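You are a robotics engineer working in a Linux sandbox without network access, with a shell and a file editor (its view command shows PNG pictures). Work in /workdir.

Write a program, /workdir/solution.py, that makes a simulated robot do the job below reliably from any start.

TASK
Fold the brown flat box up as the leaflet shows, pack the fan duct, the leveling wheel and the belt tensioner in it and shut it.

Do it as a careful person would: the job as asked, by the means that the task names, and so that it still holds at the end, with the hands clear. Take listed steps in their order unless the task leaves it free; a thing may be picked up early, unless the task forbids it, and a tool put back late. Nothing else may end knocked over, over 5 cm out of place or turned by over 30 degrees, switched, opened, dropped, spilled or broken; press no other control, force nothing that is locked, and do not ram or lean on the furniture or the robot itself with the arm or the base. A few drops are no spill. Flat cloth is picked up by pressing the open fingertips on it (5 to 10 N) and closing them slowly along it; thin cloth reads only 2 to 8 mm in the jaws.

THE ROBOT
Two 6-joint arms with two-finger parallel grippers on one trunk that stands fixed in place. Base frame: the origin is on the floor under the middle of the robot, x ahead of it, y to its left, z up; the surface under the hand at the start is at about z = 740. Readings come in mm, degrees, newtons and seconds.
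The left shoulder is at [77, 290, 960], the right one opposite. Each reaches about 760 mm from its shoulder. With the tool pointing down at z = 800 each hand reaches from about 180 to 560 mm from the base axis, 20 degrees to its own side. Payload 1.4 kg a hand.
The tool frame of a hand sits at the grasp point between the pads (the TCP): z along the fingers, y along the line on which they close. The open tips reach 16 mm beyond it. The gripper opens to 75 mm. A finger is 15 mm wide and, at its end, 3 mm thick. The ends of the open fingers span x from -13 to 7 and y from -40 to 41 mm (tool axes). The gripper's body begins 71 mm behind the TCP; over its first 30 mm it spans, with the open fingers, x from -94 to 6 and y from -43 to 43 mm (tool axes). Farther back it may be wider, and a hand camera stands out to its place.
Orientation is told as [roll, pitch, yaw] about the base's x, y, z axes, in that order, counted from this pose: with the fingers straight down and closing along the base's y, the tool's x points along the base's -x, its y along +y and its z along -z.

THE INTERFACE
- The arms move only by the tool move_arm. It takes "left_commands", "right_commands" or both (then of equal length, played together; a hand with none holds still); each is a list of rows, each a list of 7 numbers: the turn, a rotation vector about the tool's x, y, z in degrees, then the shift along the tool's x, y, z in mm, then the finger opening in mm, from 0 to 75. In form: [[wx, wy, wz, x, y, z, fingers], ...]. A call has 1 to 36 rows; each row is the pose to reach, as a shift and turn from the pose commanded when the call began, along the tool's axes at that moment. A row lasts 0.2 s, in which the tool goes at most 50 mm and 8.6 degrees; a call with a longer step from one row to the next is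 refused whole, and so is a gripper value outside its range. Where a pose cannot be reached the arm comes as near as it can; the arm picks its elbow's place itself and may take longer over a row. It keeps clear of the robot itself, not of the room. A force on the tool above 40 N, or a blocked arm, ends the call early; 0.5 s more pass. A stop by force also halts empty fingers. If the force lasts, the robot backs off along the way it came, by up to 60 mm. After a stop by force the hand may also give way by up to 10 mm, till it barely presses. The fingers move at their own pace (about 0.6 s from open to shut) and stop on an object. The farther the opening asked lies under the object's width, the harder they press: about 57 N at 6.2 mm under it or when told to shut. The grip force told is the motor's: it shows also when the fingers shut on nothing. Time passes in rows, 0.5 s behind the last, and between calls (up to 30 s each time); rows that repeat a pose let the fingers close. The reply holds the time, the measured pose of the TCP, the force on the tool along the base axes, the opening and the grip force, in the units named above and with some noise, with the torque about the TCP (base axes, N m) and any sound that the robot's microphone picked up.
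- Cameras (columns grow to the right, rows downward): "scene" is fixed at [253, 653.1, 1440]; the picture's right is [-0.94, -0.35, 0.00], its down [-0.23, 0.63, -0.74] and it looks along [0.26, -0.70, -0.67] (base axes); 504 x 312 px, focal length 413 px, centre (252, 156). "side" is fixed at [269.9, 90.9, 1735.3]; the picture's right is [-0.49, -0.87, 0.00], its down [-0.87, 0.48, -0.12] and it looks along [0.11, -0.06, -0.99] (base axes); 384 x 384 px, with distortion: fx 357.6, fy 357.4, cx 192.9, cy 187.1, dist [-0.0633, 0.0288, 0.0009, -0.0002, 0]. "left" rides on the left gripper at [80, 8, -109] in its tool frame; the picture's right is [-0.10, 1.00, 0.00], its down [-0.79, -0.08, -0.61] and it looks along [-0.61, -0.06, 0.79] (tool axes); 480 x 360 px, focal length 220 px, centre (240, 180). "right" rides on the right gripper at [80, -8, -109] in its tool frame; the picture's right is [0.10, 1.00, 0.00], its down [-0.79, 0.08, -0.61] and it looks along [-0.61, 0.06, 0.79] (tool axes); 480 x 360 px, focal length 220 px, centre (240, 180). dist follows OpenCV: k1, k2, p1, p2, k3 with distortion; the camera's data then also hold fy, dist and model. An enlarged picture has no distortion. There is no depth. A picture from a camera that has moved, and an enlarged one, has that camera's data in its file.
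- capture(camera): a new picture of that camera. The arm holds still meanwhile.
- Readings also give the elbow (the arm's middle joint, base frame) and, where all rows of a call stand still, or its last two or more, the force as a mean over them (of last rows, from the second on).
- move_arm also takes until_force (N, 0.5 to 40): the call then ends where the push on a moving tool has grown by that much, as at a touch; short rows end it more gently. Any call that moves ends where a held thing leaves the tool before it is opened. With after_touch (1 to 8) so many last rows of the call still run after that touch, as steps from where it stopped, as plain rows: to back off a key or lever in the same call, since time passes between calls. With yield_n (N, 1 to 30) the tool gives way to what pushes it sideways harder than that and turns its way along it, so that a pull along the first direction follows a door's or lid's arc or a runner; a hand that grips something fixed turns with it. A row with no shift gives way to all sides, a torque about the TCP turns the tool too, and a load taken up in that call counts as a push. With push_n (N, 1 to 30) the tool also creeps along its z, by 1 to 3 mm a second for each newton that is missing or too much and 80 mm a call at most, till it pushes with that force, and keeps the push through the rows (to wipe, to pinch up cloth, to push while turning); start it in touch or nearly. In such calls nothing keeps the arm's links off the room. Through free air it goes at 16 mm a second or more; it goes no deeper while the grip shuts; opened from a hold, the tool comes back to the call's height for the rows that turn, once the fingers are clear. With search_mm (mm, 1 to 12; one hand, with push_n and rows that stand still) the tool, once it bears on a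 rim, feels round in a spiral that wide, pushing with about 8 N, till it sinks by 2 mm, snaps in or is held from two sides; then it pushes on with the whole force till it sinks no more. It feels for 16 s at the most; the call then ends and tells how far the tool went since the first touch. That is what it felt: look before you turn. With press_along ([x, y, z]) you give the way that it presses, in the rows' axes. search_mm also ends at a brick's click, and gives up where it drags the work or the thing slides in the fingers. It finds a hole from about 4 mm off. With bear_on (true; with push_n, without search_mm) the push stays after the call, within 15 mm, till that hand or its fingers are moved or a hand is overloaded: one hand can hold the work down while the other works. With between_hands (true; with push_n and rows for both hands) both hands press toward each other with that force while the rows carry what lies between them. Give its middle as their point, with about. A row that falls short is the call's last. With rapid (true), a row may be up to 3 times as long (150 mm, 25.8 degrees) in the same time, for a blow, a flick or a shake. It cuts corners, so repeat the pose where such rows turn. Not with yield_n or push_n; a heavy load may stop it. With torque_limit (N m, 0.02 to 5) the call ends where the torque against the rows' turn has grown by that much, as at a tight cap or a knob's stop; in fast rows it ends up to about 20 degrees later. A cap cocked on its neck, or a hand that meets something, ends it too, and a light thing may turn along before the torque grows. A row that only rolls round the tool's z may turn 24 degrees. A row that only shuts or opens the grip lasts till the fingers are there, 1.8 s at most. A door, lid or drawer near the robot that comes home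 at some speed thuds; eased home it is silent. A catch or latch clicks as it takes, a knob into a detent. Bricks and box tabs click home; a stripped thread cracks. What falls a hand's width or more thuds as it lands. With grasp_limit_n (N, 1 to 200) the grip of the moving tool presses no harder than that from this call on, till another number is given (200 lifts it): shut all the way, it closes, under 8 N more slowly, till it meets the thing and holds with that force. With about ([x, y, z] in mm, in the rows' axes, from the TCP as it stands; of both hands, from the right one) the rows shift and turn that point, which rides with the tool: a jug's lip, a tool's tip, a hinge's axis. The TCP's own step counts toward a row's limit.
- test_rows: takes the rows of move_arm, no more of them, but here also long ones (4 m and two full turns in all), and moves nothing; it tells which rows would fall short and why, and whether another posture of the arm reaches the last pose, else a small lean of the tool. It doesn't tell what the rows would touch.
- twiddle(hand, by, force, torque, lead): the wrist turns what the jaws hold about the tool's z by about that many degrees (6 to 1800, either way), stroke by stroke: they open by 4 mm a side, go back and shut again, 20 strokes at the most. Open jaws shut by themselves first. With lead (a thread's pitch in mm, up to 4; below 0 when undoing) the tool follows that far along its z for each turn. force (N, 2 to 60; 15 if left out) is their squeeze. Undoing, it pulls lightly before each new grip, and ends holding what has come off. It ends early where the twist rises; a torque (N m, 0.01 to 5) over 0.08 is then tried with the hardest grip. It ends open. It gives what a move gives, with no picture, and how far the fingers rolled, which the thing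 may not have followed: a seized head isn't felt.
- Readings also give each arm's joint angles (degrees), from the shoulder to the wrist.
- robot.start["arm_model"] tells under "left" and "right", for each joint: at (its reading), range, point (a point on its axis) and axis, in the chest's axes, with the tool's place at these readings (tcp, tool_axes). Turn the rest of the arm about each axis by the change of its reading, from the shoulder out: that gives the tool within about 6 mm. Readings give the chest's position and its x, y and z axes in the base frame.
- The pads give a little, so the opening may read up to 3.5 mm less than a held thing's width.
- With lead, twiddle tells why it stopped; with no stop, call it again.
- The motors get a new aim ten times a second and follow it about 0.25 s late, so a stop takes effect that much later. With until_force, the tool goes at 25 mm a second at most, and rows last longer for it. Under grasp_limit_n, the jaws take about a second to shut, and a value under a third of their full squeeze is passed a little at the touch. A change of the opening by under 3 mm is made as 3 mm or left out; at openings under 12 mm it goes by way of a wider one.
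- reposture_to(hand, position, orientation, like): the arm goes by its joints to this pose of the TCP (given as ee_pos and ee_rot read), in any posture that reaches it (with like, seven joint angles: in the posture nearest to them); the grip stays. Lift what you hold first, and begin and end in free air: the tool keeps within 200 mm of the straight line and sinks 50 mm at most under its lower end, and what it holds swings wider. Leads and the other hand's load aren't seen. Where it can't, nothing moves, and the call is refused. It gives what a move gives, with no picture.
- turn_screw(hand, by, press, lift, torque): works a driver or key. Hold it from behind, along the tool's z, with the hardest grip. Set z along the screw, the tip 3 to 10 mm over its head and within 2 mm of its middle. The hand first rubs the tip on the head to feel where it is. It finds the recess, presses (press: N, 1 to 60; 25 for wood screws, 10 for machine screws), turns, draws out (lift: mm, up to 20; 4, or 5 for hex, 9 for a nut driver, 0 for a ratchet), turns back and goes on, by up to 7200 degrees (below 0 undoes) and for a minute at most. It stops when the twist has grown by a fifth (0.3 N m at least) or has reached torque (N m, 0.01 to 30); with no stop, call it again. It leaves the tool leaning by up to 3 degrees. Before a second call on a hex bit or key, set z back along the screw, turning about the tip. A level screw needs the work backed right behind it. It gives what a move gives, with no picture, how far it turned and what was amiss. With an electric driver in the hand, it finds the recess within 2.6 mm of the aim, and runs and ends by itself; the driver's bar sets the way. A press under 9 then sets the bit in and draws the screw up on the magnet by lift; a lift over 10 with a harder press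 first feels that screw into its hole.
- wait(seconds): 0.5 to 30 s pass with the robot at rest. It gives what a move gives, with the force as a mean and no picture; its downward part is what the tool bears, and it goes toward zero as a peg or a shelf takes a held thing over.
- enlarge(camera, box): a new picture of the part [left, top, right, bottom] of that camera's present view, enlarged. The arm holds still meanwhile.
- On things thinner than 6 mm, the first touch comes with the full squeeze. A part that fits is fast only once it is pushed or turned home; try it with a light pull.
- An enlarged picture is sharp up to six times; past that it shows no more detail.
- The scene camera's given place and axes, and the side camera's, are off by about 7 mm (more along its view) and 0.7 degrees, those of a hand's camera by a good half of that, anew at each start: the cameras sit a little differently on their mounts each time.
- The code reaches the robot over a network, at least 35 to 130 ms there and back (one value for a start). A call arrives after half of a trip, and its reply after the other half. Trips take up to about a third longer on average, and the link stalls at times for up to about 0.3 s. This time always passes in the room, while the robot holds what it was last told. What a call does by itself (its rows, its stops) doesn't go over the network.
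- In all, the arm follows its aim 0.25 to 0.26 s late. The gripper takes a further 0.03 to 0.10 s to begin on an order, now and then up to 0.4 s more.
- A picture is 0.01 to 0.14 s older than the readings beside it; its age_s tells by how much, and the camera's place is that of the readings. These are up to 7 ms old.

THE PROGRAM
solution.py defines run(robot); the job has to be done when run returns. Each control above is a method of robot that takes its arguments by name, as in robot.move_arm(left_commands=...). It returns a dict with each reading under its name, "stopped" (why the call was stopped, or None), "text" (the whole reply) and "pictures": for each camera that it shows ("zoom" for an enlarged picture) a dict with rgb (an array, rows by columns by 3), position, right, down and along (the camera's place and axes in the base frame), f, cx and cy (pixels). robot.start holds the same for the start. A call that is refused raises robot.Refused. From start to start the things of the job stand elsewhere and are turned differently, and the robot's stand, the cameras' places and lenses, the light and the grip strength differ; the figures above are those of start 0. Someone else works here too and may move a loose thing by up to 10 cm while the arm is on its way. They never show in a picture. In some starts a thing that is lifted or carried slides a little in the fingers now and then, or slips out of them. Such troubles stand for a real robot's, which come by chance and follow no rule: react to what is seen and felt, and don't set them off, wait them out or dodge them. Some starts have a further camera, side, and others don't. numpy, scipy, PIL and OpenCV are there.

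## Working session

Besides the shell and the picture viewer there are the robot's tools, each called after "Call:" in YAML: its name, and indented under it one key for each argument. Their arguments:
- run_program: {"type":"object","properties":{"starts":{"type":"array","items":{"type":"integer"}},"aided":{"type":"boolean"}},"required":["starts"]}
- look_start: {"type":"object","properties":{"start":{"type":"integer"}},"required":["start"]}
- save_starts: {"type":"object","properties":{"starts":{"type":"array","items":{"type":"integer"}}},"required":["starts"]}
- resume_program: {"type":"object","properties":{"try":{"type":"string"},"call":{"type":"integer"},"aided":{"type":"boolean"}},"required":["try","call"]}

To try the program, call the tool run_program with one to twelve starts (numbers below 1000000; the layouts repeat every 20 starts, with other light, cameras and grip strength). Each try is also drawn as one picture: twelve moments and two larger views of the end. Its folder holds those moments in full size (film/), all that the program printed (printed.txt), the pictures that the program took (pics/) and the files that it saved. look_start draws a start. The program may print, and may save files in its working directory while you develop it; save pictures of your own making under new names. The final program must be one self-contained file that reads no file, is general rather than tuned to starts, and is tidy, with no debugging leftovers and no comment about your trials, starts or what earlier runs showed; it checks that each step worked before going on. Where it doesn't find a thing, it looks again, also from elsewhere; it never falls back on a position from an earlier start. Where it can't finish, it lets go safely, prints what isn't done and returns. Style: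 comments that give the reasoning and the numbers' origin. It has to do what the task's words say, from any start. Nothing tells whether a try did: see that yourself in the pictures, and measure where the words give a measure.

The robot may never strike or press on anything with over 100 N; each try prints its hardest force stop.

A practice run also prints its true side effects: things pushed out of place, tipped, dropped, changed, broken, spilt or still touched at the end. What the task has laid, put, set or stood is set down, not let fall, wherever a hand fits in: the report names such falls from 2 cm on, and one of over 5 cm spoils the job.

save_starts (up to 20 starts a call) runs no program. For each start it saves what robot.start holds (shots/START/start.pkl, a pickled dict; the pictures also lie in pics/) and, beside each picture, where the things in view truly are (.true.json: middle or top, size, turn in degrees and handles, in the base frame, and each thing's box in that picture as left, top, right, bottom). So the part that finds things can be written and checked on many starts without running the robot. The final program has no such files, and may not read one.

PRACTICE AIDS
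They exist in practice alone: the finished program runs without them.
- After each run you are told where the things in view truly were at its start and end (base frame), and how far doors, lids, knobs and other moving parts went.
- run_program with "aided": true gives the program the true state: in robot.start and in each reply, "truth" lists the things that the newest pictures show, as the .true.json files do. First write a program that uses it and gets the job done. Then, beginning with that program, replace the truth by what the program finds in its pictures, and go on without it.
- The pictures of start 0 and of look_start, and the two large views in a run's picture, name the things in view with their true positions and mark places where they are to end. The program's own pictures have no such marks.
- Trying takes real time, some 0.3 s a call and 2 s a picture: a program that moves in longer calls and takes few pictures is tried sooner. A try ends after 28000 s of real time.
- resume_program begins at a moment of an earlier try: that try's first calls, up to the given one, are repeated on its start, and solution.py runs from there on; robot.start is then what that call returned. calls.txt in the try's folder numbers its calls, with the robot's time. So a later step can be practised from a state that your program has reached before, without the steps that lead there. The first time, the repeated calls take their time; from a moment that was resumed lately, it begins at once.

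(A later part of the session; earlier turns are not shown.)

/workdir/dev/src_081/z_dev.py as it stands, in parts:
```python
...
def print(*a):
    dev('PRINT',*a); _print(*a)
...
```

Call:
run_program:
  starts: [112,113,114,115,116,117,118,119]

```text
start 112: the program ran to its end; ended at 604 s after 304 calls; force stops 0; side effects: none; picture: runs/082_start112/film.png
truly, at the start (base frame, mm): brown flat box middle [404.0, 107.0, 741.0], turned -117.0 degrees; fan duct middle [384.0, -173.0, 753.0], turned -92.0 degrees; brown flat box inside top [406.0, 106.0, 743.0], turned -117.0 degrees; leveling wheel middle [463.0, -185.0, 753.0], turned -98.0 degrees; belt tensioner middle [542.0, -197.0, 753.0], turned -106.0 degrees; spares tray middle [463.0, -185.0, 744.0], turned -98.0 degrees; brown flat box right front ear middle [277.0, 56.0, 741.0], turned to -0.0 degrees (shut 90.0, open 0.0); brown flat box right side middle [357.0, 15.0, 741.0], turned to 0.0 degrees (shut 90.0, open 0.0); brown flat box wall top middle [304.0, 159.0, 741.0], turned to -0.0 degrees (shut 90.0, open 0.0); brown flat box front wall middle [326.0, 147.0, 741.0], turned to -0.0 degrees (shut 90.0, open 0.0); brown flat box inner wall middle [282.0, 170.0, 741.0], turned to 0.0 degrees (shut 90.0, open 0.0); brown flat box right back ear middle [436.0, -25.0, 741.0], turned to 0.0 degrees (shut 90.0, open 0.0); brown flat box right lid wing middle [517.0, -55.0, 741.0], turned to 0.0 degrees (shut 90.0, open 0.0); brown flat box left front ear middle [371.0, 240.0, 741.0], turned to -0.0 degrees (shut 90.0, open 0.0); brown flat box back wall middle [483.0, 67.0, 741.0], turned to -0.0 degrees (shut 90.0, open 0.0); brown flat box left side middle [451.0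, 199.0, 741.0], turned to 0.0 degrees (shut 90.0, open 0.0)
truly, at the end (base frame, mm): brown flat box middle [371.0, 133.0, 741.0], turned 18.0 degrees; fan duct middle [330.0, 145.0, 752.0], turned 18.0 degrees; brown flat box inside top [370.0, 135.0, 743.0], turned 18.0 degrees; leveling wheel middle [396.0, 166.0, 752.0], turned -37.0 degrees; belt tensioner middle [378.0, 116.0, 752.0], turned 18.0 degrees; spares tray middle [463.0, -185.0, 744.0], turned -98.0 degrees; brown flat box left front ear middle [338.0, 56.0, 763.0], turned to 89.5 degrees (shut 90.0, open 0.0); brown flat box wall top middle [390.0, 73.0, 784.0], turned to 94.3 degrees (shut 90.0, open 0.0); brown flat box front wall middle [391.0, 70.0, 763.0], turned to 89.3 degrees (shut 90.0, open 0.0); brown flat box back wall middle [350.0, 198.0, 763.0], turned to 87.2 degrees (shut 90.0, open 0.0); brown flat box inner wall middle [389.0, 76.0, 763.0], turned to 84.7 degrees (shut 90.0, open 0.0); brown flat box right back ear middle [406.0, 211.0, 763.0], turned to 89.4 degrees (shut 90.0, open 0.0); brown flat box lid flap middle [388.0, 81.0, 762.0], turned to 84.0 degrees (shut 90.0, open 0.0); brown flat box left back ear middle [297.0, 176.0, 763.0], turned to 89.3 degrees (shut 90.0, open 0.0); brown flat box left side middle [293.0, 108.0, 763.0], turned to 89.7 degrees (shut 90.0, open 0.0); brown flat box left lid wing middle [296.0, 115.0, 765.0], turned to 90.1 degrees (shut 90.0, open 0.0)
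truly, parts that move: brown flat box right front ear turns from 90 (shut) to 0 (open) degrees: -0 at the start, -11.2 to 133.6 on the way, 89.5 at the end; brown flat box right side turns from 90 (shut) to 0 (open) degrees: 0 at the start, 0 to 139.7 on the way, 90.1 at the end; brown flat box wall top turns from 90 (shut) to 0 (open) degrees: -0 at the start, -0 to 97.3 on the way, 94.3 at the end; brown flat box front wall turns from 90 (shut) to 0 (open) degrees: -0 at the start, -0.1 to 93.4 on the way, 89.3 at the end; brown flat box inner wall turns from 90 (shut) to 0 (open) degrees: 0 at the start, -8.7 to 107.3 on the way, 84.7 at the end; brown flat box right back ear turns from 90 (shut) to 0 (open) degrees: 0 at the start, -11.2 to 148.3 on the way, 89.4 at the end; brown flat box right lid wing turns from 90 (shut) to 0 (open) degrees: 0 at the start, 0 to 155.1 on the way, 90.3 at the end; brown flat box left front ear turns from 90 (shut) to 0 (open) degrees: -0 at the start, -7.5 to 133 on the way, 89.5 at the end
start the right side: not yet
The box is folded, packed and shut.

start 113: the program ran to its end; ended at 582 s after 293 calls; force stops 0; side effects: none; picture: runs/082_start113/film.png
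truly, at the start (base frame, mm): brown flat box middle [328.0, 144.0, 741.0], turned -58.0 degrees; fan duct middle [364.0, -107.0, 753.0], turned -103.0 degrees; brown flat box inside top [329.0, 145.0, 743.0], turned -58.0 degrees; leveling wheel middle [440.0, -133.0, 753.0], turned -109.0 degrees; belt tensioner middle [515.0, -159.0, 753.0], turned -117.0 degrees; brown flat box front wall middle [253.0, 97.0, 741.0], turned to -0.0 degrees (shut 90.0, open 0.0); brown flat box right side middle [383.0, 57.0, 741.0], turned to 0.0 degrees (shut 90.0, open 0.0); brown flat box right front ear middle [306.0, 9.0, 741.0], turned to -0.0 degrees (shut 90.0, open 0.0); brown flat box wall top middle [232.0, 84.0, 741.0], turned to -0.0 degrees (shut 90.0, open 0.0); brown flat box inner wall middle [211.0, 71.0, 741.0], turned to 0.0 degrees (shut 90.0, open 0.0); brown flat box back wall middle [403.0, 191.0, 741.0], turned to -0.0 degrees (shut 90.0, open 0.0); brown flat box right back ear middle [457.0, 104.0, 741.0], turned to 0.0 degrees (shut 90.0, open 0.0); brown flat box left side middle [273.0, 232.0, 741.0], turned to 0.0 degrees (shut 90.0, open 0.0); brown flat box left front ear middle [197.0, 184.0, 741.0], turned to -0.0 degrees (shut 90.0, open 0.0); spares tray middle [440.0, -133.0, 744.0], turned -109.0 degrees; brown flat box left back ear middle [347.0, 278.0, 741.0], turned to 0.0 degrees (shut 90.0, open 0.0)
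truly, at the end (base frame, mm): brown flat box middle [375.0, 139.0, 741.0], turned 18.0 degrees; fan duct middle [336.0, 150.0, 752.0], turned 17.0 degrees; brown flat box inside top [375.0, 141.0, 743.0], turned 18.0 degrees; leveling wheel middle [402.0, 173.0, 752.0], turned -56.0 degrees; belt tensioner middle [383.0, 122.0, 752.0], turned 18.0 degrees; spares tray middle [440.0, -133.0, 744.0], turned -109.0 degrees; brown flat box left front ear middle [343.0, 62.0, 763.0], turned to 89.5 degrees (shut 90.0, open 0.0); brown flat box wall top middle [395.0, 78.0, 784.0], turned to 90.8 degrees (shut 90.0, open 0.0); brown flat box back wall middle [355.0, 203.0, 763.0], turned to 87.3 degrees (shut 90.0, open 0.0); brown flat box right back ear middle [411.0, 217.0, 763.0], turned to 89.4 degrees (shut 90.0, open 0.0); brown flat box front wall middle [396.0, 75.0, 763.0], turned to 89.3 degrees (shut 90.0, open 0.0); brown flat box left back ear middle [302.0, 182.0, 763.0], turned to 89.3 degrees (shut 90.0, open 0.0); brown flat box inner wall middle [393.0, 82.0, 763.0], turned to 88.3 degrees (shut 90.0, open 0.0); brown flat box lid flap middle [392.0, 86.0, 761.0], turned to 83.8 degrees (shut 90.0, open 0.0); brown flat box left side middle [298.0, 114.0, 763.0], turned to 89.7 degrees (shut 90.0, open 0.0); brown flat box lid middle [373.0, 146.0, 781.0], turned to 95.7 degrees (shut 90.0, open 0.0)
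truly, parts that move: brown flat box front wall turns from 90 (shut) to 0 (open) degrees: -0 at the start, -0.1 to 91.8 on the way, 89.3 at the end; brown flat box right side turns from 90 (shut) to 0 (open) degrees: 0 at the start, 0 to 140 on the way, 89.9 at the end; brown flat box right front ear turns from 90 (shut) to 0 (open) degrees: -0 at the start, -11.7 to 134.7 on the way, 89.5 at the end; brown flat box wall top turns from 90 (shut) to 0 (open) degrees: -0 at the start, -0 to 96.6 on the way, 90.8 at the end; brown flat box inner wall turns from 90 (shut) to 0 (open) degrees: 0 at the start, -8.2 to 108.4 on the way, 88.3 at the end; brown flat box back wall turns from 90 (shut) to 0 (open) degrees: -0 at the start, -0 to 87.6 on the way, 87.3 at the end; brown flat box right back ear turns from 90 (shut) to 0 (open) degrees: 0 at the start, -11.7 to 148 on the way, 89.4 at the end; brown flat box left side turns from 90 (shut) to 0 (open) degrees: 0 at the start, -0.1 to 140.6 on the way, 89.7 at the end
The box is folded, packed and shut.

start 114: the program ran to its end; ended at 598 s after 290 calls; force stops 0; side effects: none; picture: runs/082_start114/film.png
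truly, at the start (base frame, mm): brown flat box middle [354.0, 60.0, 741.0], turned -93.0 degrees; fan duct middle [324.0, -186.0, 753.0], turned -88.0 degrees; brown flat box inside top [355.0, 60.0, 743.0], turned -93.0 degrees; leveling wheel middle [404.0, -193.0, 753.0], turned -94.0 degrees; belt tensioner middle [483.0, -199.0, 753.0], turned -102.0 degrees; brown flat box front wall middle [266.0, 64.0, 741.0], turned to -0.0 degrees (shut 90.0, open 0.0); brown flat box wall top middle [241.0, 65.0, 741.0], turned to -0.0 degrees (shut 90.0, open 0.0); brown flat box inner wall middle [216.0, 67.0, 741.0], turned to 0.0 degrees (shut 90.0, open 0.0); brown flat box left front ear middle [268.0, 167.0, 741.0], turned to -0.0 degrees (shut 90.0, open 0.0); brown flat box right front ear middle [259.0, -39.0, 741.0], turned to -0.0 degrees (shut 90.0, open 0.0); brown flat box left side middle [359.0, 163.0, 741.0], turned to 0.0 degrees (shut 90.0, open 0.0); brown flat box right side middle [349.0, -43.0, 741.0], turned to 0.0 degrees (shut 90.0, open 0.0); brown flat box back wall middle [442.0, 56.0, 741.0], turned to -0.0 degrees (shut 90.0, open 0.0); spares tray middle [404.0, -193.0, 744.0], turned -94.0 degrees; brown flat box left back ear middle [446.0, 159.0, 741.0], turned to 0.0 degrees (shut 90.0, open 0.0); brown flat box right back ear middle [437.0, -47.0, 741.0], turned to 0.0 degrees (shut 90.0, open 0.0)
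truly, at the end (base frame, mm): brown flat box middle [374.0, 139.0, 741.0], turned 18.0 degrees; fan duct middle [334.0, 151.0, 752.0], turned 18.0 degrees; brown flat box inside top [373.0, 140.0, 743.0], turned 18.0 degrees; leveling wheel middle [400.0, 172.0, 752.0], turned -32.0 degrees; belt tensioner middle [380.0, 122.0, 752.0], turned 17.0 degrees; spares tray middle [404.0, -193.0, 744.0], turned -94.0 degrees; brown flat box left front ear middle [342.0, 61.0, 763.0], turned to 89.5 degrees (shut 90.0, open 0.0); brown flat box wall top middle [393.0, 78.0, 784.0], turned to 92.4 degrees (shut 90.0, open 0.0); brown flat box back wall middle [353.0, 203.0, 763.0], turned to 87.3 degrees (shut 90.0, open 0.0); brown flat box right back ear middle [408.0, 216.0, 763.0], turned to 89.4 degrees (shut 90.0, open 0.0); brown flat box front wall middle [394.0, 75.0, 763.0], turned to 89.3 degrees (shut 90.0, open 0.0); brown flat box left back ear middle [300.0, 181.0, 763.0], turned to 89.3 degrees (shut 90.0, open 0.0); brown flat box inner wall middle [392.0, 82.0, 763.0], turned to 86.6 degrees (shut 90.0, open 0.0); brown flat box lid flap middle [391.0, 86.0, 761.0], turned to 83.8 degrees (shut 90.0, open 0.0); brown flat box left side middle [296.0, 113.0, 763.0], turned to 89.7 degrees (shut 90.0, open 0.0); brown flat box lid middle [372.0, 145.0, 781.0], turned to 95.6 degrees (shut 90.0, open 0.0)
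truly, parts that move: brown flat box front wall turns from 90 (shut) to 0 (open) degrees: -0 at the start, -0.1 to 91.5 on the way, 89.3 at the end; brown flat box wall top turns from 90 (shut) to 0 (open) degrees: -0 at the start, -0 to 97.4 on the way, 92.4 at the end; brown flat box inner wall turns from 90 (shut) to 0 (open) degrees: 0 at the start, -8 to 109.3 on the way, 86.6 at the end; brown flat box left front ear turns from 90 (shut) to 0 (open) degrees: -0 at the start, -11.6 to 131 on the way, 89.5 at the end; brown flat box right front ear turns from 90 (shut) to 0 (open) degrees: -0 at the start, -12.5 to 129.4 on the way, 89.5 at the end; brown flat box left side turns from 90 (shut) to 0 (open) degrees: 0 at the start, -0.1 to 139.9 on the way, 89.7 at the end; brown flat box right side turns from 90 (shut) to 0 (open) degrees: 0 at the start, 0 to 140.4 on the way, 90.3 at the end; brown flat box back wall turns from 90 (shut) to 0 (open) degrees: -0 at the start, -0 to 87.6 on the way, 87.3 at the end
The box is folded, packed and shut.

start 115: the program ran to its end; ended at 599 s after 293 calls; force stops 0; side effects: none; picture: runs/082_start115/film.png
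truly, at the start (base frame, mm): brown flat box middle [318.0, 114.0, 741.0], turned -86.0 degrees; fan duct middle [337.0, -98.0, 753.0], turned -105.0 degrees; brown flat box inside top [320.0, 114.0, 743.0], turned -86.0 degrees; leveling wheel middle [412.0, -127.0, 753.0], turned -111.0 degrees; belt tensioner middle [487.0, -155.0, 753.0], turned -119.0 degrees; spares tray middle [412.0, -127.0, 744.0], turned -111.0 degrees; brown flat box front wall middle [230.0, 108.0, 741.0], turned to -0.0 degrees (shut 90.0, open 0.0); brown flat box left side middle [311.0, 216.0, 741.0], turned to 0.0 degrees (shut 90.0, open 0.0); brown flat box wall top middle [205.0, 106.0, 741.0], turned to -0.0 degrees (shut 90.0, open 0.0); brown flat box back wall middle [406.0, 120.0, 741.0], turned to -0.0 degrees (shut 90.0, open 0.0); brown flat box left front ear middle [221.0, 210.0, 741.0], turned to -0.0 degrees (shut 90.0, open 0.0); brown flat box right side middle [325.0, 11.0, 741.0], turned to 0.0 degrees (shut 90.0, open 0.0); brown flat box inner wall middle [181.0, 104.0, 741.0], turned to 0.0 degrees (shut 90.0, open 0.0); brown flat box left back ear middle [399.0, 222.0, 741.0], turned to 0.0 degrees (shut 90.0, open 0.0); brown flat box right front ear middle [235.0, 5.0, 741.0], turned to -0.0 degrees (shut 90.0, open 0.0); brown flat box right back ear middle [413.0, 17.0, 741.0], turned to 0.0 degrees (shut 90.0, open 0.0)
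truly, at the end (base frame, mm): brown flat box middle [365.0, 135.0, 741.0], turned 19.0 degrees; fan duct middle [324.0, 146.0, 752.0], turned 18.0 degrees; brown flat box inside top [364.0, 136.0, 743.0], turned 19.0 degrees; leveling wheel middle [390.0, 168.0, 752.0], turned -59.0 degrees; spares tray middle [412.0, -127.0, 744.0], turned -111.0 degrees; brown flat box left front ear middle [333.0, 57.0, 763.0], turned to 89.5 degrees (shut 90.0, open 0.0); brown flat box wall top middle [385.0, 75.0, 784.0], turned to 92.5 degrees (shut 90.0, open 0.0); brown flat box front wall middle [386.0, 72.0, 763.0], turned to 89.3 degrees (shut 90.0, open 0.0); brown flat box back wall middle [343.0, 199.0, 763.0], turned to 87.3 degrees (shut 90.0, open 0.0); brown flat box inner wall middle [384.0, 78.0, 763.0], turned to 86.6 degrees (shut 90.0, open 0.0); brown flat box right back ear middle [399.0, 213.0, 763.0], turned to 89.3 degrees (shut 90.0, open 0.0); brown flat box lid flap middle [382.0, 83.0, 761.0], turned to 83.8 degrees (shut 90.0, open 0.0); brown flat box left back ear middle [290.0, 177.0, 763.0], turned to 89.3 degrees (shut 90.0, open 0.0); brown flat box left side middle [287.0, 109.0, 763.0], turned to 89.7 degrees (shut 90.0, open 0.0); brown flat box right front ear middle [437.0, 92.0, 763.0], turned to 89.5 degrees (shut 90.0, open 0.0); brown flat box left lid wing middle [290.0, 115.0, 765.0], turned to 90.9 degrees (shut 90.0, open 0.0)
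truly, parts that move: brown flat box front wall turns from 90 (shut) to 0 (open) degrees: -0 at the start, -0.1 to 91.2 on the way, 89.3 at the end; brown flat box left side turns from 90 (shut) to 0 (open) degrees: 0 at the start, -0.1 to 139.5 on the way, 89.7 at the end; brown flat box wall top turns from 90 (shut) to 0 (open) degrees: -0 at the start, -0 to 96.9 on the way, 92.5 at the end; brown flat box back wall turns from 90 (shut) to 0 (open) degrees: -0 at the start, -0 to 87.6 on the way, 87.3 at the end; brown flat box left front ear turns from 90 (shut) to 0 (open) degrees: -0 at the start, -10.7 to 131.6 on the way, 89.5 at the end; brown flat box right side turns from 90 (shut) to 0 (open) degrees: 0 at the start, 0 to 139 on the way, 89.7 at the end; brown flat box inner wall turns from 90 (shut) to 0 (open) degrees: 0 at the start, -8 to 108 on the way, 86.6 at the end; brown flat box left back ear turns from 90 (shut) to 0 (open) degrees: 0 at the start, -10.7 to 150.6 on the way, 89.3 at the end
The box is folded, packed and shut.

start 116: the program ran to its end; ended at 609 s after 314 calls; force stops 0; side effects: none; picture: runs/082_start116/film.png
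truly, at the start (base frame, mm): brown flat box middle [377.0, 181.0, 741.0], turned -79.0 degrees; fan duct middle [374.0, -80.0, 753.0], turned -69.0 degrees; brown flat box inside top [378.0, 181.0, 743.0], turned -79.0 degrees; leveling wheel middle [451.0, -59.0, 753.0], turned -75.0 degrees; belt tensioner middle [529.0, -39.0, 753.0], turned -83.0 degrees; brown flat box front wall middle [290.0, 163.0, 741.0], turned to -0.0 degrees (shut 90.0, open 0.0); brown flat box wall top middle [266.0, 159.0, 741.0], turned to -0.0 degrees (shut 90.0, open 0.0); brown flat box inner wall middle [241.0, 154.0, 741.0], turned to 0.0 degrees (shut 90.0, open 0.0); brown flat box right front ear middle [308.0, 62.0, 741.0], turned to -0.0 degrees (shut 90.0, open 0.0); brown flat box right side middle [397.0, 79.0, 741.0], turned to 0.0 degrees (shut 90.0, open 0.0); folded green t-shirt middle [330.0, -578.0, 750.0], turned -1.0 degrees; brown flat box left front ear middle [268.0, 264.0, 741.0], turned to -0.0 degrees (shut 90.0, open 0.0); brown flat box left side middle [356.0, 282.0, 741.0], turned to 0.0 degrees (shut 90.0, open 0.0); brown flat box back wall middle [463.0, 198.0, 741.0], turned to -0.0 degrees (shut 90.0, open 0.0); brown flat box right back ear middle [483.0, 97.0, 741.0], turned to 0.0 degrees (shut 90.0, open 0.0); brown flat box left back ear middle [442.0, 299.0, 741.0], turned to 0.0 degrees (shut 90.0, open 0.0)
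truly, at the end (base frame, mm): brown flat box middle [370.0, 137.0, 741.0], turned 18.0 degrees; fan duct middle [331.0, 149.0, 752.0], turned 21.0 degrees; brown flat box inside top [369.0, 139.0, 743.0], turned 18.0 degrees; leveling wheel middle [396.0, 170.0, 752.0], turned -28.0 degrees; belt tensioner middle [377.0, 120.0, 752.0], turned 18.0 degrees; spares tray middle [450.0, -61.0, 744.0], turned -75.0 degrees; brown flat box left front ear middle [337.0, 60.0, 763.0], turned to 89.5 degrees (shut 90.0, open 0.0); brown flat box wall top middle [389.0, 77.0, 784.0], turned to 91.0 degrees (shut 90.0, open 0.0); brown flat box back wall middle [349.0, 202.0, 763.0], turned to 87.3 degrees (shut 90.0, open 0.0); brown flat box front wall middle [390.0, 74.0, 763.0], turned to 89.3 degrees (shut 90.0, open 0.0); brown flat box right back ear middle [404.0, 215.0, 763.0], turned to 89.3 degrees (shut 90.0, open 0.0); brown flat box inner wall middle [388.0, 80.0, 763.0], turned to 88.1 degrees (shut 90.0, open 0.0); brown flat box left back ear middle [296.0, 180.0, 763.0], turned to 89.3 degrees (shut 90.0, open 0.0); brown flat box lid flap middle [387.0, 85.0, 761.0], turned to 83.9 degrees (shut 90.0, open 0.0); brown flat box left side middle [292.0, 112.0, 763.0], turned to 89.7 degrees (shut 90.0, open 0.0); brown flat box right front ear middle [441.0, 94.0, 763.0], turned to 89.5 degrees (shut 90.0, open 0.0)
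truly, parts that move: brown flat box front wall turns from 90 (shut) to 0 (open) degrees: -0 at the start, -0.1 to 90.9 on the way, 89.3 at the end; brown flat box wall top turns from 90 (shut) to 0 (open) degrees: -0 at the start, -0 to 96.8 on the way, 91 at the end; brown flat box inner wall turns from 90 (shut) to 0 (open) degrees: 0 at the start, -8.3 to 108.8 on the way, 88.1 at the end; brown flat box right front ear turns from 90 (shut) to 0 (open) degrees: -0 at the start, -13.7 to 132.3 on the way, 89.5 at the end; brown flat box right side turns from 90 (shut) to 0 (open) degrees: 0 at the start, 0 to 140.9 on the way, 89.8 at the end; brown flat box left front ear turns from 90 (shut) to 0 (open) degrees: -0 at the start, -9.6 to 133.6 on the way, 89.5 at the end; brown flat box left side turns from 90 (shut) to 0 (open) degrees: 0 at the start, 0 to 139 on the way, 89.7 at the end; brown flat box back wall turns from 90 (shut) to 0 (open) degrees: -0 at the start, -0 to 88.1 on the way, 87.3 at the end
start the right side: not yet
The box is folded, packed and shut.

start 117: the program ran to its end; ended at 567 s after 284 calls; force stops 0; side effects: none; picture: runs/082_start117/film.png
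truly, at the start (base frame, mm): brown flat box middle [448.0, 136.0, 741.0], turned -71.0 degrees; fan duct middle [449.0, -100.0, 753.0], turned -106.0 degrees; brown flat box inside top [450.0, 137.0, 743.0], turned -71.0 degrees; leveling wheel middle [523.0, -130.0, 753.0], turned -112.0 degrees; belt tensioner middle [597.0, -159.0, 753.0], turned -120.0 degrees; folded green t-shirt middle [380.0, -628.0, 750.0], turned -1.0 degrees; brown flat box inner wall middle [318.0, 92.0, 741.0], turned to 0.0 degrees (shut 90.0, open 0.0); brown flat box wall top middle [341.0, 100.0, 741.0], turned to -0.0 degrees (shut 90.0, open 0.0); brown flat box front wall middle [365.0, 108.0, 741.0], turned to -0.0 degrees (shut 90.0, open 0.0); brown flat box left front ear middle [330.0, 205.0, 741.0], turned to -0.0 degrees (shut 90.0, open 0.0); brown flat box left side middle [415.0, 234.0, 741.0], turned to 0.0 degrees (shut 90.0, open 0.0); brown flat box right front ear middle [396.0, 10.0, 741.0], turned to -0.0 degrees (shut 90.0, open 0.0); brown flat box right side middle [481.0, 38.0, 741.0], turned to 0.0 degrees (shut 90.0, open 0.0); brown flat box back wall middle [532.0, 164.0, 741.0], turned to -0.0 degrees (shut 90.0, open 0.0); brown flat box left back ear middle [498.0, 262.0, 741.0], turned to 0.0 degrees (shut 90.0, open 0.0); brown flat box right back ear middle [564.0, 67.0, 741.0], turned to 0.0 degrees (shut 90.0, open 0.0)
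truly, at the end (base frame, mm): brown flat box middle [374.0, 138.0, 741.0], turned 17.0 degrees; fan duct middle [334.0, 149.0, 752.0], turned 17.0 degrees; brown flat box inside top [373.0, 140.0, 743.0], turned 17.0 degrees; leveling wheel middle [400.0, 171.0, 752.0], turned -55.0 degrees; belt tensioner middle [380.0, 120.0, 752.0], turned 17.0 degrees; spares tray middle [523.0, -130.0, 744.0], turned -112.0 degrees; brown flat box left front ear middle [341.0, 62.0, 763.0], turned to 89.5 degrees (shut 90.0, open 0.0); brown flat box wall top middle [393.0, 78.0, 784.0], turned to 93.6 degrees (shut 90.0, open 0.0); brown flat box back wall middle [354.0, 203.0, 763.0], turned to 87.3 degrees (shut 90.0, open 0.0); brown flat box front wall middle [394.0, 75.0, 763.0], turned to 89.3 degrees (shut 90.0, open 0.0); brown flat box right back ear middle [409.0, 216.0, 763.0], turned to 89.3 degrees (shut 90.0, open 0.0); brown flat box inner wall middle [392.0, 81.0, 763.0], turned to 85.5 degrees (shut 90.0, open 0.0); brown flat box left back ear middle [300.0, 182.0, 763.0], turned to 89.3 degrees (shut 90.0, open 0.0); brown flat box lid flap middle [390.0, 86.0, 761.0], turned to 83.8 degrees (shut 90.0, open 0.0); brown flat box left side middle [296.0, 114.0, 763.0], turned to 89.7 degrees (shut 90.0, open 0.0); brown flat box right front ear middle [445.0, 94.0, 763.0], turned to 89.5 degrees (shut 90.0, open 0.0)
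truly, parts that move: brown flat box inner wall turns from 90 (shut) to 0 (open) degrees: 0 at the start, -8.5 to 108.5 on the way, 85.5 at the end; brown flat box wall top turns from 90 (shut) to 0 (open) degrees: -0 at the start, -0 to 97.3 on the way, 93.6 at the end; brown flat box front wall turns from 90 (shut) to 0 (open) degrees: -0 at the start, -0.1 to 92 on the way, 89.3 at the end; brown flat box left front ear turns from 90 (shut) to 0 (open) degrees: -0 at the start, -11.4 to 131.1 on the way, 89.5 at the end; brown flat box left side turns from 90 (shut) to 0 (open) degrees: 0 at the start, -0.1 to 139.8 on the way, 89.7 at the end; brown flat box right front ear turns from 90 (shut) to 0 (open) degrees: -0 at the start, -10.1 to 130.2 on the way, 89.5 at the end; brown flat box right side turns from 90 (shut) to 0 (open) degrees: 0 at the start, 0 to 139.2 on the way, 89.7 at the end; brown flat box back wall turns from 90 (shut) to 0 (open) degrees: -0 at the start, -0 to 87.8 on the way, 87.3 at the end
The box is folded, packed and shut.

start 118: the program ran to its end; ended at 638 s after 327 calls; force stops 0; side effects: none; picture: runs/082_start118/film.png
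truly, at the start (base frame, mm): brown flat box middle [362.0, 222.0, 741.0], turned -115.0 degrees; fan duct middle [385.0, -33.0, 753.0], turned -85.0 degrees; brown flat box inside top [364.0, 221.0, 743.0], turned -115.0 degrees; leveling wheel middle [465.0, -34.0, 753.0], turned -91.0 degrees; belt tensioner middle [545.0, -35.0, 753.0], turned -99.0 degrees; folded green t-shirt middle [330.0, -528.0, 750.0], turned -1.0 degrees; brown flat box front wall middle [282.0, 259.0, 741.0], turned to -0.0 degrees (shut 90.0, open 0.0); brown flat box wall top middle [260.0, 270.0, 741.0], turned to -0.0 degrees (shut 90.0, open 0.0); brown flat box inner wall middle [237.0, 280.0, 741.0], turned to 0.0 degrees (shut 90.0, open 0.0); brown flat box left front ear middle [324.0, 354.0, 741.0], turned to -0.0 degrees (shut 90.0, open 0.0); brown flat box right front ear middle [237.0, 167.0, 741.0], turned to -0.0 degrees (shut 90.0, open 0.0); brown flat box left side middle [406.0, 316.0, 741.0], turned to 0.0 degrees (shut 90.0, open 0.0); brown flat box right side middle [319.0, 129.0, 741.0], turned to 0.0 degrees (shut 90.0, open 0.0); brown flat box back wall middle [442.0, 185.0, 741.0], turned to -0.0 degrees (shut 90.0, open 0.0); brown flat box left back ear middle [485.0, 278.0, 741.0], turned to 0.0 degrees (shut 90.0, open 0.0); brown flat box right back ear middle [398.0, 92.0, 741.0], turned to 0.0 degrees (shut 90.0, open 0.0)
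truly, at the end (base frame, mm): brown flat box middle [371.0, 144.0, 742.0], turned 17.0 degrees; fan duct middle [331.0, 157.0, 752.0], turned 17.0 degrees; brown flat box inside top [370.0, 146.0, 743.0], turned 17.0 degrees; leveling wheel middle [399.0, 172.0, 752.0], turned -52.0 degrees; belt tensioner middle [379.0, 123.0, 752.0], turned 16.0 degrees; spares tray middle [465.0, -34.0, 744.0], turned -91.0 degrees; brown flat box left front ear middle [338.0, 67.0, 763.0], turned to 89.5 degrees (shut 90.0, open 0.0); brown flat box back wall middle [351.0, 209.0, 763.0], turned to 87.2 degrees (shut 90.0, open 0.0); brown flat box wall top middle [390.0, 83.0, 784.0], turned to 95.0 degrees (shut 90.0, open 0.0); brown flat box right back ear middle [407.0, 222.0, 763.0], turned to 89.4 degrees (shut 90.0, open 0.0); brown flat box left back ear middle [298.0, 188.0, 763.0], turned to 89.3 degrees (shut 90.0, open 0.0); brown flat box front wall middle [391.0, 80.0, 763.0], turned to 89.3 degrees (shut 90.0, open 0.0); brown flat box inner wall middle [389.0, 87.0, 763.0], turned to 84.0 degrees (shut 90.0, open 0.0); brown flat box lid flap middle [387.0, 91.0, 761.0], turned to 83.9 degrees (shut 90.0, open 0.0); brown flat box lid middle [369.0, 151.0, 781.0], turned to 95.6 degrees (shut 90.0, open 0.0); brown flat box right front ear middle [442.0, 100.0, 763.0], turned to 89.5 degrees (shut 90.0, open 0.0)
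truly, parts that move: brown flat box front wall turns from 90 (shut) to 0 (open) degrees: -0 at the start, -0.1 to 94.4 on the way, 89.3 at the end; brown flat box wall top turns from 90 (shut) to 0 (open) degrees: -0 at the start, -0.1 to 97.5 on the way, 95 at the end; brown flat box inner wall turns from 90 (shut) to 0 (open) degrees: 0 at the start, -8.8 to 101.5 on the way, 84 at the end; brown flat box left front ear turns from 90 (shut) to 0 (open) degrees: -0 at the start, -9 to 132.1 on the way, 89.5 at the end; brown flat box right front ear turns from 90 (shut) to 0 (open) degrees: -0 at the start, -10.9 to 135.7 on the way, 89.5 at the end; brown flat box left side turns from 90 (shut) to 0 (open) degrees: 0 at the start, 0 to 138.7 on the way, 89.8 at the end; brown flat box right side turns from 90 (shut) to 0 (open) degrees: 0 at the start, 0 to 139.6 on the way, 90.2 at the end; brown flat box back wall turns from 90 (shut) to 0 (open) degrees: -0 at the start, -0 to 87.6 on the way, 87.2 at the end
start the right side: not yet
pack the leveling wheel: the leveling wheel is not in the fingers
The box is folded, packed and shut.

start 119: the program ran to its end; ended at 599 s after 305 calls; force stops 0; side effects: none; picture: runs/082_start119/film.png
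truly, at the start (base frame, mm): brown flat box middle [346.0, 139.0, 741.0], turned -60.0 degrees; fan duct middle [356.0, -104.0, 753.0], turned -89.0 degrees; brown flat box inside top [348.0, 140.0, 743.0], turned -60.0 degrees; leveling wheel middle [436.0, -111.0, 753.0], turned -95.0 degrees; belt tensioner middle [516.0, -118.0, 753.0], turned -103.0 degrees; brown flat box left side middle [296.0, 229.0, 741.0], turned to 0.0 degrees (shut 90.0, open 0.0); brown flat box back wall middle [423.0, 183.0, 741.0], turned to -0.0 degrees (shut 90.0, open 0.0); brown flat box left back ear middle [372.0, 272.0, 741.0], turned to 0.0 degrees (shut 90.0, open 0.0); brown flat box front wall middle [270.0, 96.0, 741.0], turned to -0.0 degrees (shut 90.0, open 0.0); brown flat box left front ear middle [217.0, 184.0, 741.0], turned to -0.0 degrees (shut 90.0, open 0.0); brown flat box wall top middle [248.0, 84.0, 741.0], turned to -0.0 degrees (shut 90.0, open 0.0); brown flat box lid middle [495.0, 224.0, 741.0], turned to -0.0 degrees (shut 90.0, open 0.0); brown flat box right side middle [397.0, 50.0, 741.0], turned to 0.0 degrees (shut 90.0, open 0.0); brown flat box left lid wing middle [452.0, 306.0, 741.0], turned to 0.0 degrees (shut 90.0, open 0.0); brown flat box right back ear middle [473.0, 93.0, 741.0], turned to 0.0 degrees (shut 90.0, open 0.0); brown flat box inner wall middle [227.0, 72.0, 741.0], turned to 0.0 degrees (shut 90.0, open 0.0)
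truly, at the end (base frame, mm): brown flat box middle [375.0, 135.0, 741.0], turned 18.0 degrees; fan duct middle [336.0, 148.0, 752.0], turned 18.0 degrees; brown flat box inside top [375.0, 137.0, 743.0], turned 18.0 degrees; leveling wheel middle [401.0, 168.0, 752.0], turned -44.0 degrees; belt tensioner middle [382.0, 119.0, 752.0], turned 17.0 degrees; spares tray middle [436.0, -111.0, 744.0], turned -95.0 degrees; brown flat box left front ear middle [343.0, 59.0, 763.0], turned to 89.5 degrees (shut 90.0, open 0.0); brown flat box wall top middle [394.0, 75.0, 784.0], turned to 93.7 degrees (shut 90.0, open 0.0); brown flat box back wall middle [355.0, 200.0, 763.0], turned to 87.3 degrees (shut 90.0, open 0.0); brown flat box front wall middle [395.0, 72.0, 763.0], turned to 89.3 degrees (shut 90.0, open 0.0); brown flat box right back ear middle [410.0, 213.0, 763.0], turned to 89.4 degrees (shut 90.0, open 0.0); brown flat box inner wall middle [393.0, 79.0, 763.0], turned to 85.3 degrees (shut 90.0, open 0.0); brown flat box left back ear middle [302.0, 179.0, 763.0], turned to 89.3 degrees (shut 90.0, open 0.0); brown flat box lid flap middle [392.0, 83.0, 761.0], turned to 83.8 degrees (shut 90.0, open 0.0); brown flat box left side middle [297.0, 111.0, 763.0], turned to 89.8 degrees (shut 90.0, open 0.0); brown flat box right front ear middle [446.0, 91.0, 763.0], turned to 89.6 degrees (shut 90.0, open 0.0)
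truly, parts that move: brown flat box left side turns from 90 (shut) to 0 (open) degrees: 0 at the start, 0 to 139.6 on the way, 89.8 at the end; brown flat box back wall turns from 90 (shut) to 0 (open) degrees: -0 at the start, -0 to 87.3 on the way, 87.3 at the end; brown flat box left back ear turns from 90 (shut) to 0 (open) degrees: 0 at the start, -11 to 148.5 on the way, 89.3 at the end; brown flat box front wall turns from 90 (shut) to 0 (open) degrees: -0 at the start, -0.1 to 91.5 on the way, 89.3 at the end; brown flat box left front ear turns from 90 (shut) to 0 (open) degrees: -0 at the start, -11 to 131.5 on the way, 89.5 at the end; brown flat box wall top turns from 90 (shut) to 0 (open) degrees: -0 at the start, -0 to 97 on the way, 93.7 at the end; brown flat box lid turns from 90 (shut) to 0 (open) degrees: -0 at the start, -4.6 to 95.8 on the way, 95.7 at the end; brown flat box right side turns from 90 (shut) to 0 (open) degrees: 0 at the start, 0 to 138.6 on the way, 90.4 at the end
pack the fan duct: the fan duct is not in the fingers
The box is folded, packed and shut.
```

```bash
cd /workdir && ls runs/082_start118 runs/082_start118/film && python - <<'E'
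from PIL import Image
import glob
ims=[Image.open(f'runs/082_start{s}/film.png') for s in range(112,120)]
print(ims[0].size)
E
for s in 118 119; do echo == $s; cat runs/082_start$s/printed.txt; done; sed -n 235,300p runs/082_start118/calls.txt | cut -c1-200
```

```text
runs/082_start118:
calls.txt
film
film.png
pics
printed.txt
solution.py

runs/082_start118/film:
00_0s.png
01_26s.png
02_60s.png
03_87s.png
04_115s.png
05_148s.png
06_200s.png
07_255s.png
08_319s.png
09_401s.png
10_532s.png
11_638s.png
(1280, 1000)
== 118
start the right side: not yet
pack the leveling wheel: the leveling wheel is not in the fingers
The box is folded, packed and shut.
== 119
pack the fan duct: the fan duct is not in the fingers
The box is folded, packed and shut.
235 439.4 s move_arm
236 439.4 s capture
237 442.8 s move_arm
238 450.8 s move_arm
239 452.6 s move_arm
240 454.4 s move_arm
241 454.5 s capture
242 459.1 s move_arm
243 459.1 s capture
244 462.3 s move_arm
245 462.4 s capture
246 465.9 s move_arm
247 468.3 s move_arm
248 473.1 s move_arm
249 476.6 s wait
250 480.0 s move_arm
251 482.0 s move_arm
252 482.0 s capture
253 482.1 s capture
254 484.4 s move_arm
255 486.6 s move_arm
256 486.6 s capture
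257 489.3 s move_arm
258 491.8 s move_arm
259 492.8 s move_arm
260 498.2 s move_arm
261 498.2 s capture
262 498.3 s capture
263 501.2 s move_arm
264 503.6 s move_arm
265 503.6 s capture
266 503.7 s capture
267 508.5 s move_arm
268 508.6 s capture
269 512.3 s move_arm
270 516.3 s move_arm
271 517.3 s move_arm
272 518.6 s move_arm
273 520.0 s move_arm
274 521.9 s move_arm
275 525.1 s move_arm
276 525.2 s capture
277 525.2 s capture
278 529.0 s move_arm
279 532.2 s move_arm
280 532.2 s capture
281 536.9 s move_arm
282 539.6 s move_arm
283 540.6 s move_arm
284 544.5 s move_arm
285 544.6 s capture
286 544.6 s capture
287 547.7 s move_arm
288 549.9 s move_arm
289 549.9 s capture
290 550.0 s capture
291 553.9 s move_arm
292 553.9 s capture
293 556.5 s move_arm
294 558.6 s move_arm
295 559.6 s move_arm
296 565.1 s move_arm
297 565.1 s capture
298 565.2 s capture
299 568.1 s move_arm
300 571.8 s move_arm
```

View /workdir/runs/082_start118/film.png

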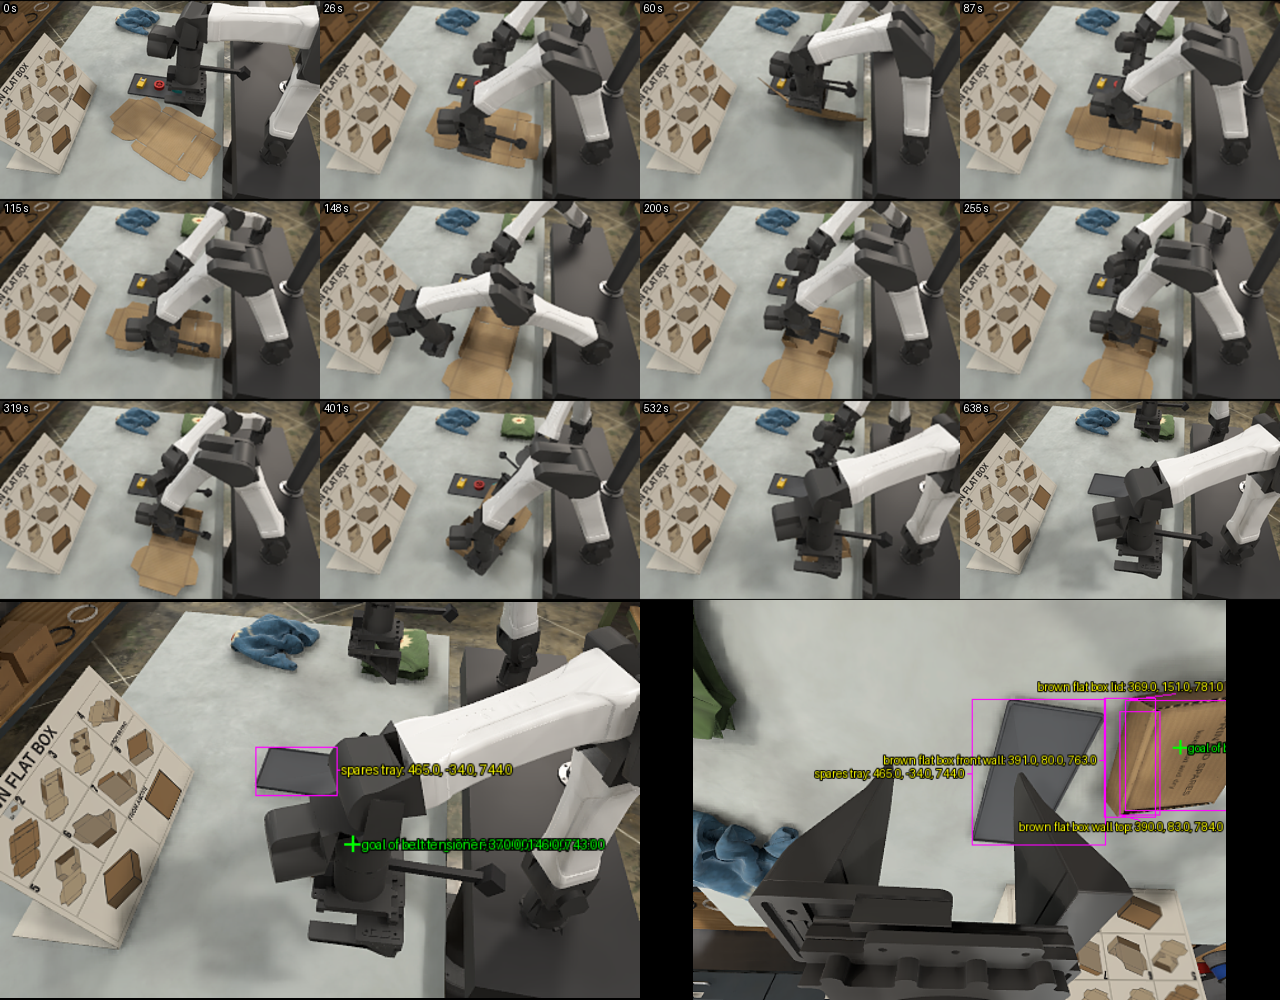

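```bash
cd /workdir && ls runs/082_start118/pics | grep png | tail -42 | tr '\n' ' '; echo; ls runs/082_start119/pics | grep png | tail -42 | tr '\n' ' '; echo; sed -n 225,275p runs/082_start119/calls.txt | tr '\n' ';'; echo; grep -n "not in the fingers" -B40 -A25 solution.py | sed -n 1,200p
```

```text
194_right.png 224_left.png 225_right.png 231_left.png 236_left.png 237_right.png 239_left.png 247_left.png 248_right.png 251_left.png 257_right.png 264_right.png 268_right.png 275_right.png 281_left.png 283_left.png 285_right.png 293_left.png 294_right.png 297_right.png 302_left.png 303_right.png 307_left.png 308_right.png 310_right.png 318_left.png 319_right.png 323_right.png 328_left.png 329_right.png 332_left.png 333_right.png 335_right.png 341_left.png 342_right.png 346_left.png 347_right.png 349_right.png 351_right.png 353_left.png 371_left.png 372_right.png 
200_left.png 201_right.png 207_left.png 212_left.png 213_right.png 216_left.png 224_left.png 225_right.png 227_left.png 233_right.png 240_right.png 244_right.png 246_right.png 253_right.png 258_left.png 261_left.png 263_right.png 271_left.png 272_right.png 275_right.png 283_left.png 284_right.png 288_right.png 293_left.png 294_right.png 297_left.png 298_right.png 300_right.png 306_left.png 307_right.png 310_left.png 311_right.png 313_right.png 319_left.png 320_right.png 323_left.png 324_right.png 326_right.png 328_right.png 330_left.png 348_left.png 349_right.png 
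225 429.5 s move_arm;226 432.3 s move_arm;227 437.1 s move_arm;228 440.7 s wait;229 444.1 s move_arm;230 446.1 s move_arm;231 446.1 s capture;232 446.2 s capture;233 448.6 s move_arm;234 451.8 s move_arm;235 451.8 s capture;236 454.5 s move_arm;237 458.7 s move_arm;238 459.7 s move_arm;239 461.1 s move_arm;240 462.4 s move_arm;241 464.4 s move_arm;242 467.6 s move_arm;243 467.6 s capture;244 467.7 s capture;245 471.3 s move_arm;246 473.2 s move_arm;247 473.3 s capture;248 476.0 s move_arm;249 479.0 s move_arm;250 479.9 s move_arm;251 485.8 s move_arm;252 485.8 s capture;253 485.9 s capture;254 488.8 s move_arm;255 491.0 s move_arm;256 491.0 s capture;257 491.1 s capture;258 495.9 s move_arm;259 496.0 s capture;260 499.1 s move_arm;261 501.7 s move_arm;262 502.6 s move_arm;263 506.7 s move_arm;264 506.8 s capture;265 506.8 s capture;266 510.0 s move_arm;267 512.7 s move_arm;268 512.8 s capture;269 512.9 s capture;270 516.4 s move_arm;271 516.4 s capture;272 519.0 s move_arm;273 521.1 s move_arm;274 522.1 s move_arm;275 527.7 s move_arm;
1551-        yaw = out + (yaw_of(place) - out + 90) % 180 - 90
1552-        ends = pose(tip, rot(Z, yaw)), box @ pose([*part.berth[:2], 35], rot(Z, part.berth[2]))
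1553-        for lean in range(15, 39):
1554-            if all(self.reaches('right', tip_at(np.zeros(3), leaning(-X, lean)), T) for T in ends):
1555-                break
1556-        return tip, yaw, lean
1557-
1558-    def hover(self, name):
1559-        """Bring the right hand before a part, till it shows whole and where it was last seen."""
1560-        for _ in range(5):
1561-            if self.within_walls(name):     # it has slipped in there, and shows whole only from above
1562-                self.find_box()
1563-                self.park('left')
1564-            tip, yaw, lean = self.grasp(name)
1565-            grasp = tip_at(tip, rot(Z, yaw) @ leaning(-X, lean))
1566-            self.travel(right=self.at('right', backed(grasp, 70), 75, box=np.eye(4)))
1567-            if self.within_walls(name):
1568-                return self.look(['right'])
1569-            self.eyes.snap('right')
1570-            last, share = self.places[name], self.spot(name)
1571-            change = inv(last) @ self.places[name]
1572-            if share is None:
1573-                self.find_part(name)
1574-            elif share > 0.85 and np.linalg.norm(change[:3, 3]) < 15 and abs((yaw_of(change) + 90) % 180 - 90) < 10:
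1575-                return
1576-        raise Snag(f'the {name} does not show clearly')
1577-
1578-    def pack(self, name):
1579-        """Take a part, from the tray or from where it has slipped to, and set it down in its berth."""
1580-        def source(up, gap, back=0.0):
1581-            grasp = tip_at(tip + up * Z, rot(Z, yaw) @ leaning(-X, lean))
1582-            return self.at('right', backed(grasp, back), gap, box=np.eye(4))
1583-
1584-        def target(up, gap, shift=NO_FORCE):
1585-            spot = offset + shift + [*part.berth[:2], CARD + 5 + up]
1586-            return self.aim('right', spot, rot(Z, part.berth[2]) @ leaning(-X, lean), gap=gap)
1587-
1588-        def check_grip():
1589-            if self.hands.gap('right') < 12:
1590-                self.fallen = not self.within_walls(name)       # within the box, one try at that is enough
1591:                raise Snag(f'the {name} is not in the fingers')
1592-        part, self.fallen = PARTS[name], False
1593-        self.park('left')
1594-        self.hover(name)
1595-        tip, yaw, lean = self.grasp(name)
1596-        offset = rot(Z, part.berth[2] - yaw) @ (tip - self.places[name][:3, 3]) * [1, 1, 0]
1597-        # A part travels low, and rises over the 46 mm wall only 130 mm before its berth. It may hang 14 mm low.
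1598-        way = apply(inv(self.eyes.box()), tip) * [1, 1, 0] - [*part.berth[:2], 0]
1599-        far = np.linalg.norm(way) > 170
1600-        gap = 75 if far else np.ptp(part.shape, axis=0)[1] + 16        # by the walls there is no room for more
1601-        self.go({'right': [source(0, gap, back) for back in (50, 30, 20, 13, 8, 4, 0)]}, mm=20, rest=1)
1602-        self.go({'right': [source(0, 0)]}, rest=3, grasp_limit_n=30)
1603-        self.go({'right': [source(28 if far else 64, 0)]}, mm=15)
1604-        try:
1605-            check_grip()
1606-            self.go({'right': [target(64, 0, 130 * unit(way) if far else way), target(64, 0)]}, mm=25, rest=1)
1607-            check_grip()
1608-            self.look()
1609-            for _ in range(3):
1610-                self.go({'right': [target(up, 0) for up in (56, 18, 12, 8, 5, 2, 0)]}, mm=12, rest=1)
1611-                check_grip()
1612-                if self.tip('right')[2] < 25:       # the tips are 12 mm high, and 31 if it stands on a neighbour
1613-                    break
1614-                offset += 6 * unit([*part.berth[:2], 0])
1615-        except Snag:
1616-            if self.hands.gap('right') > 12:        # set it down where it is
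```

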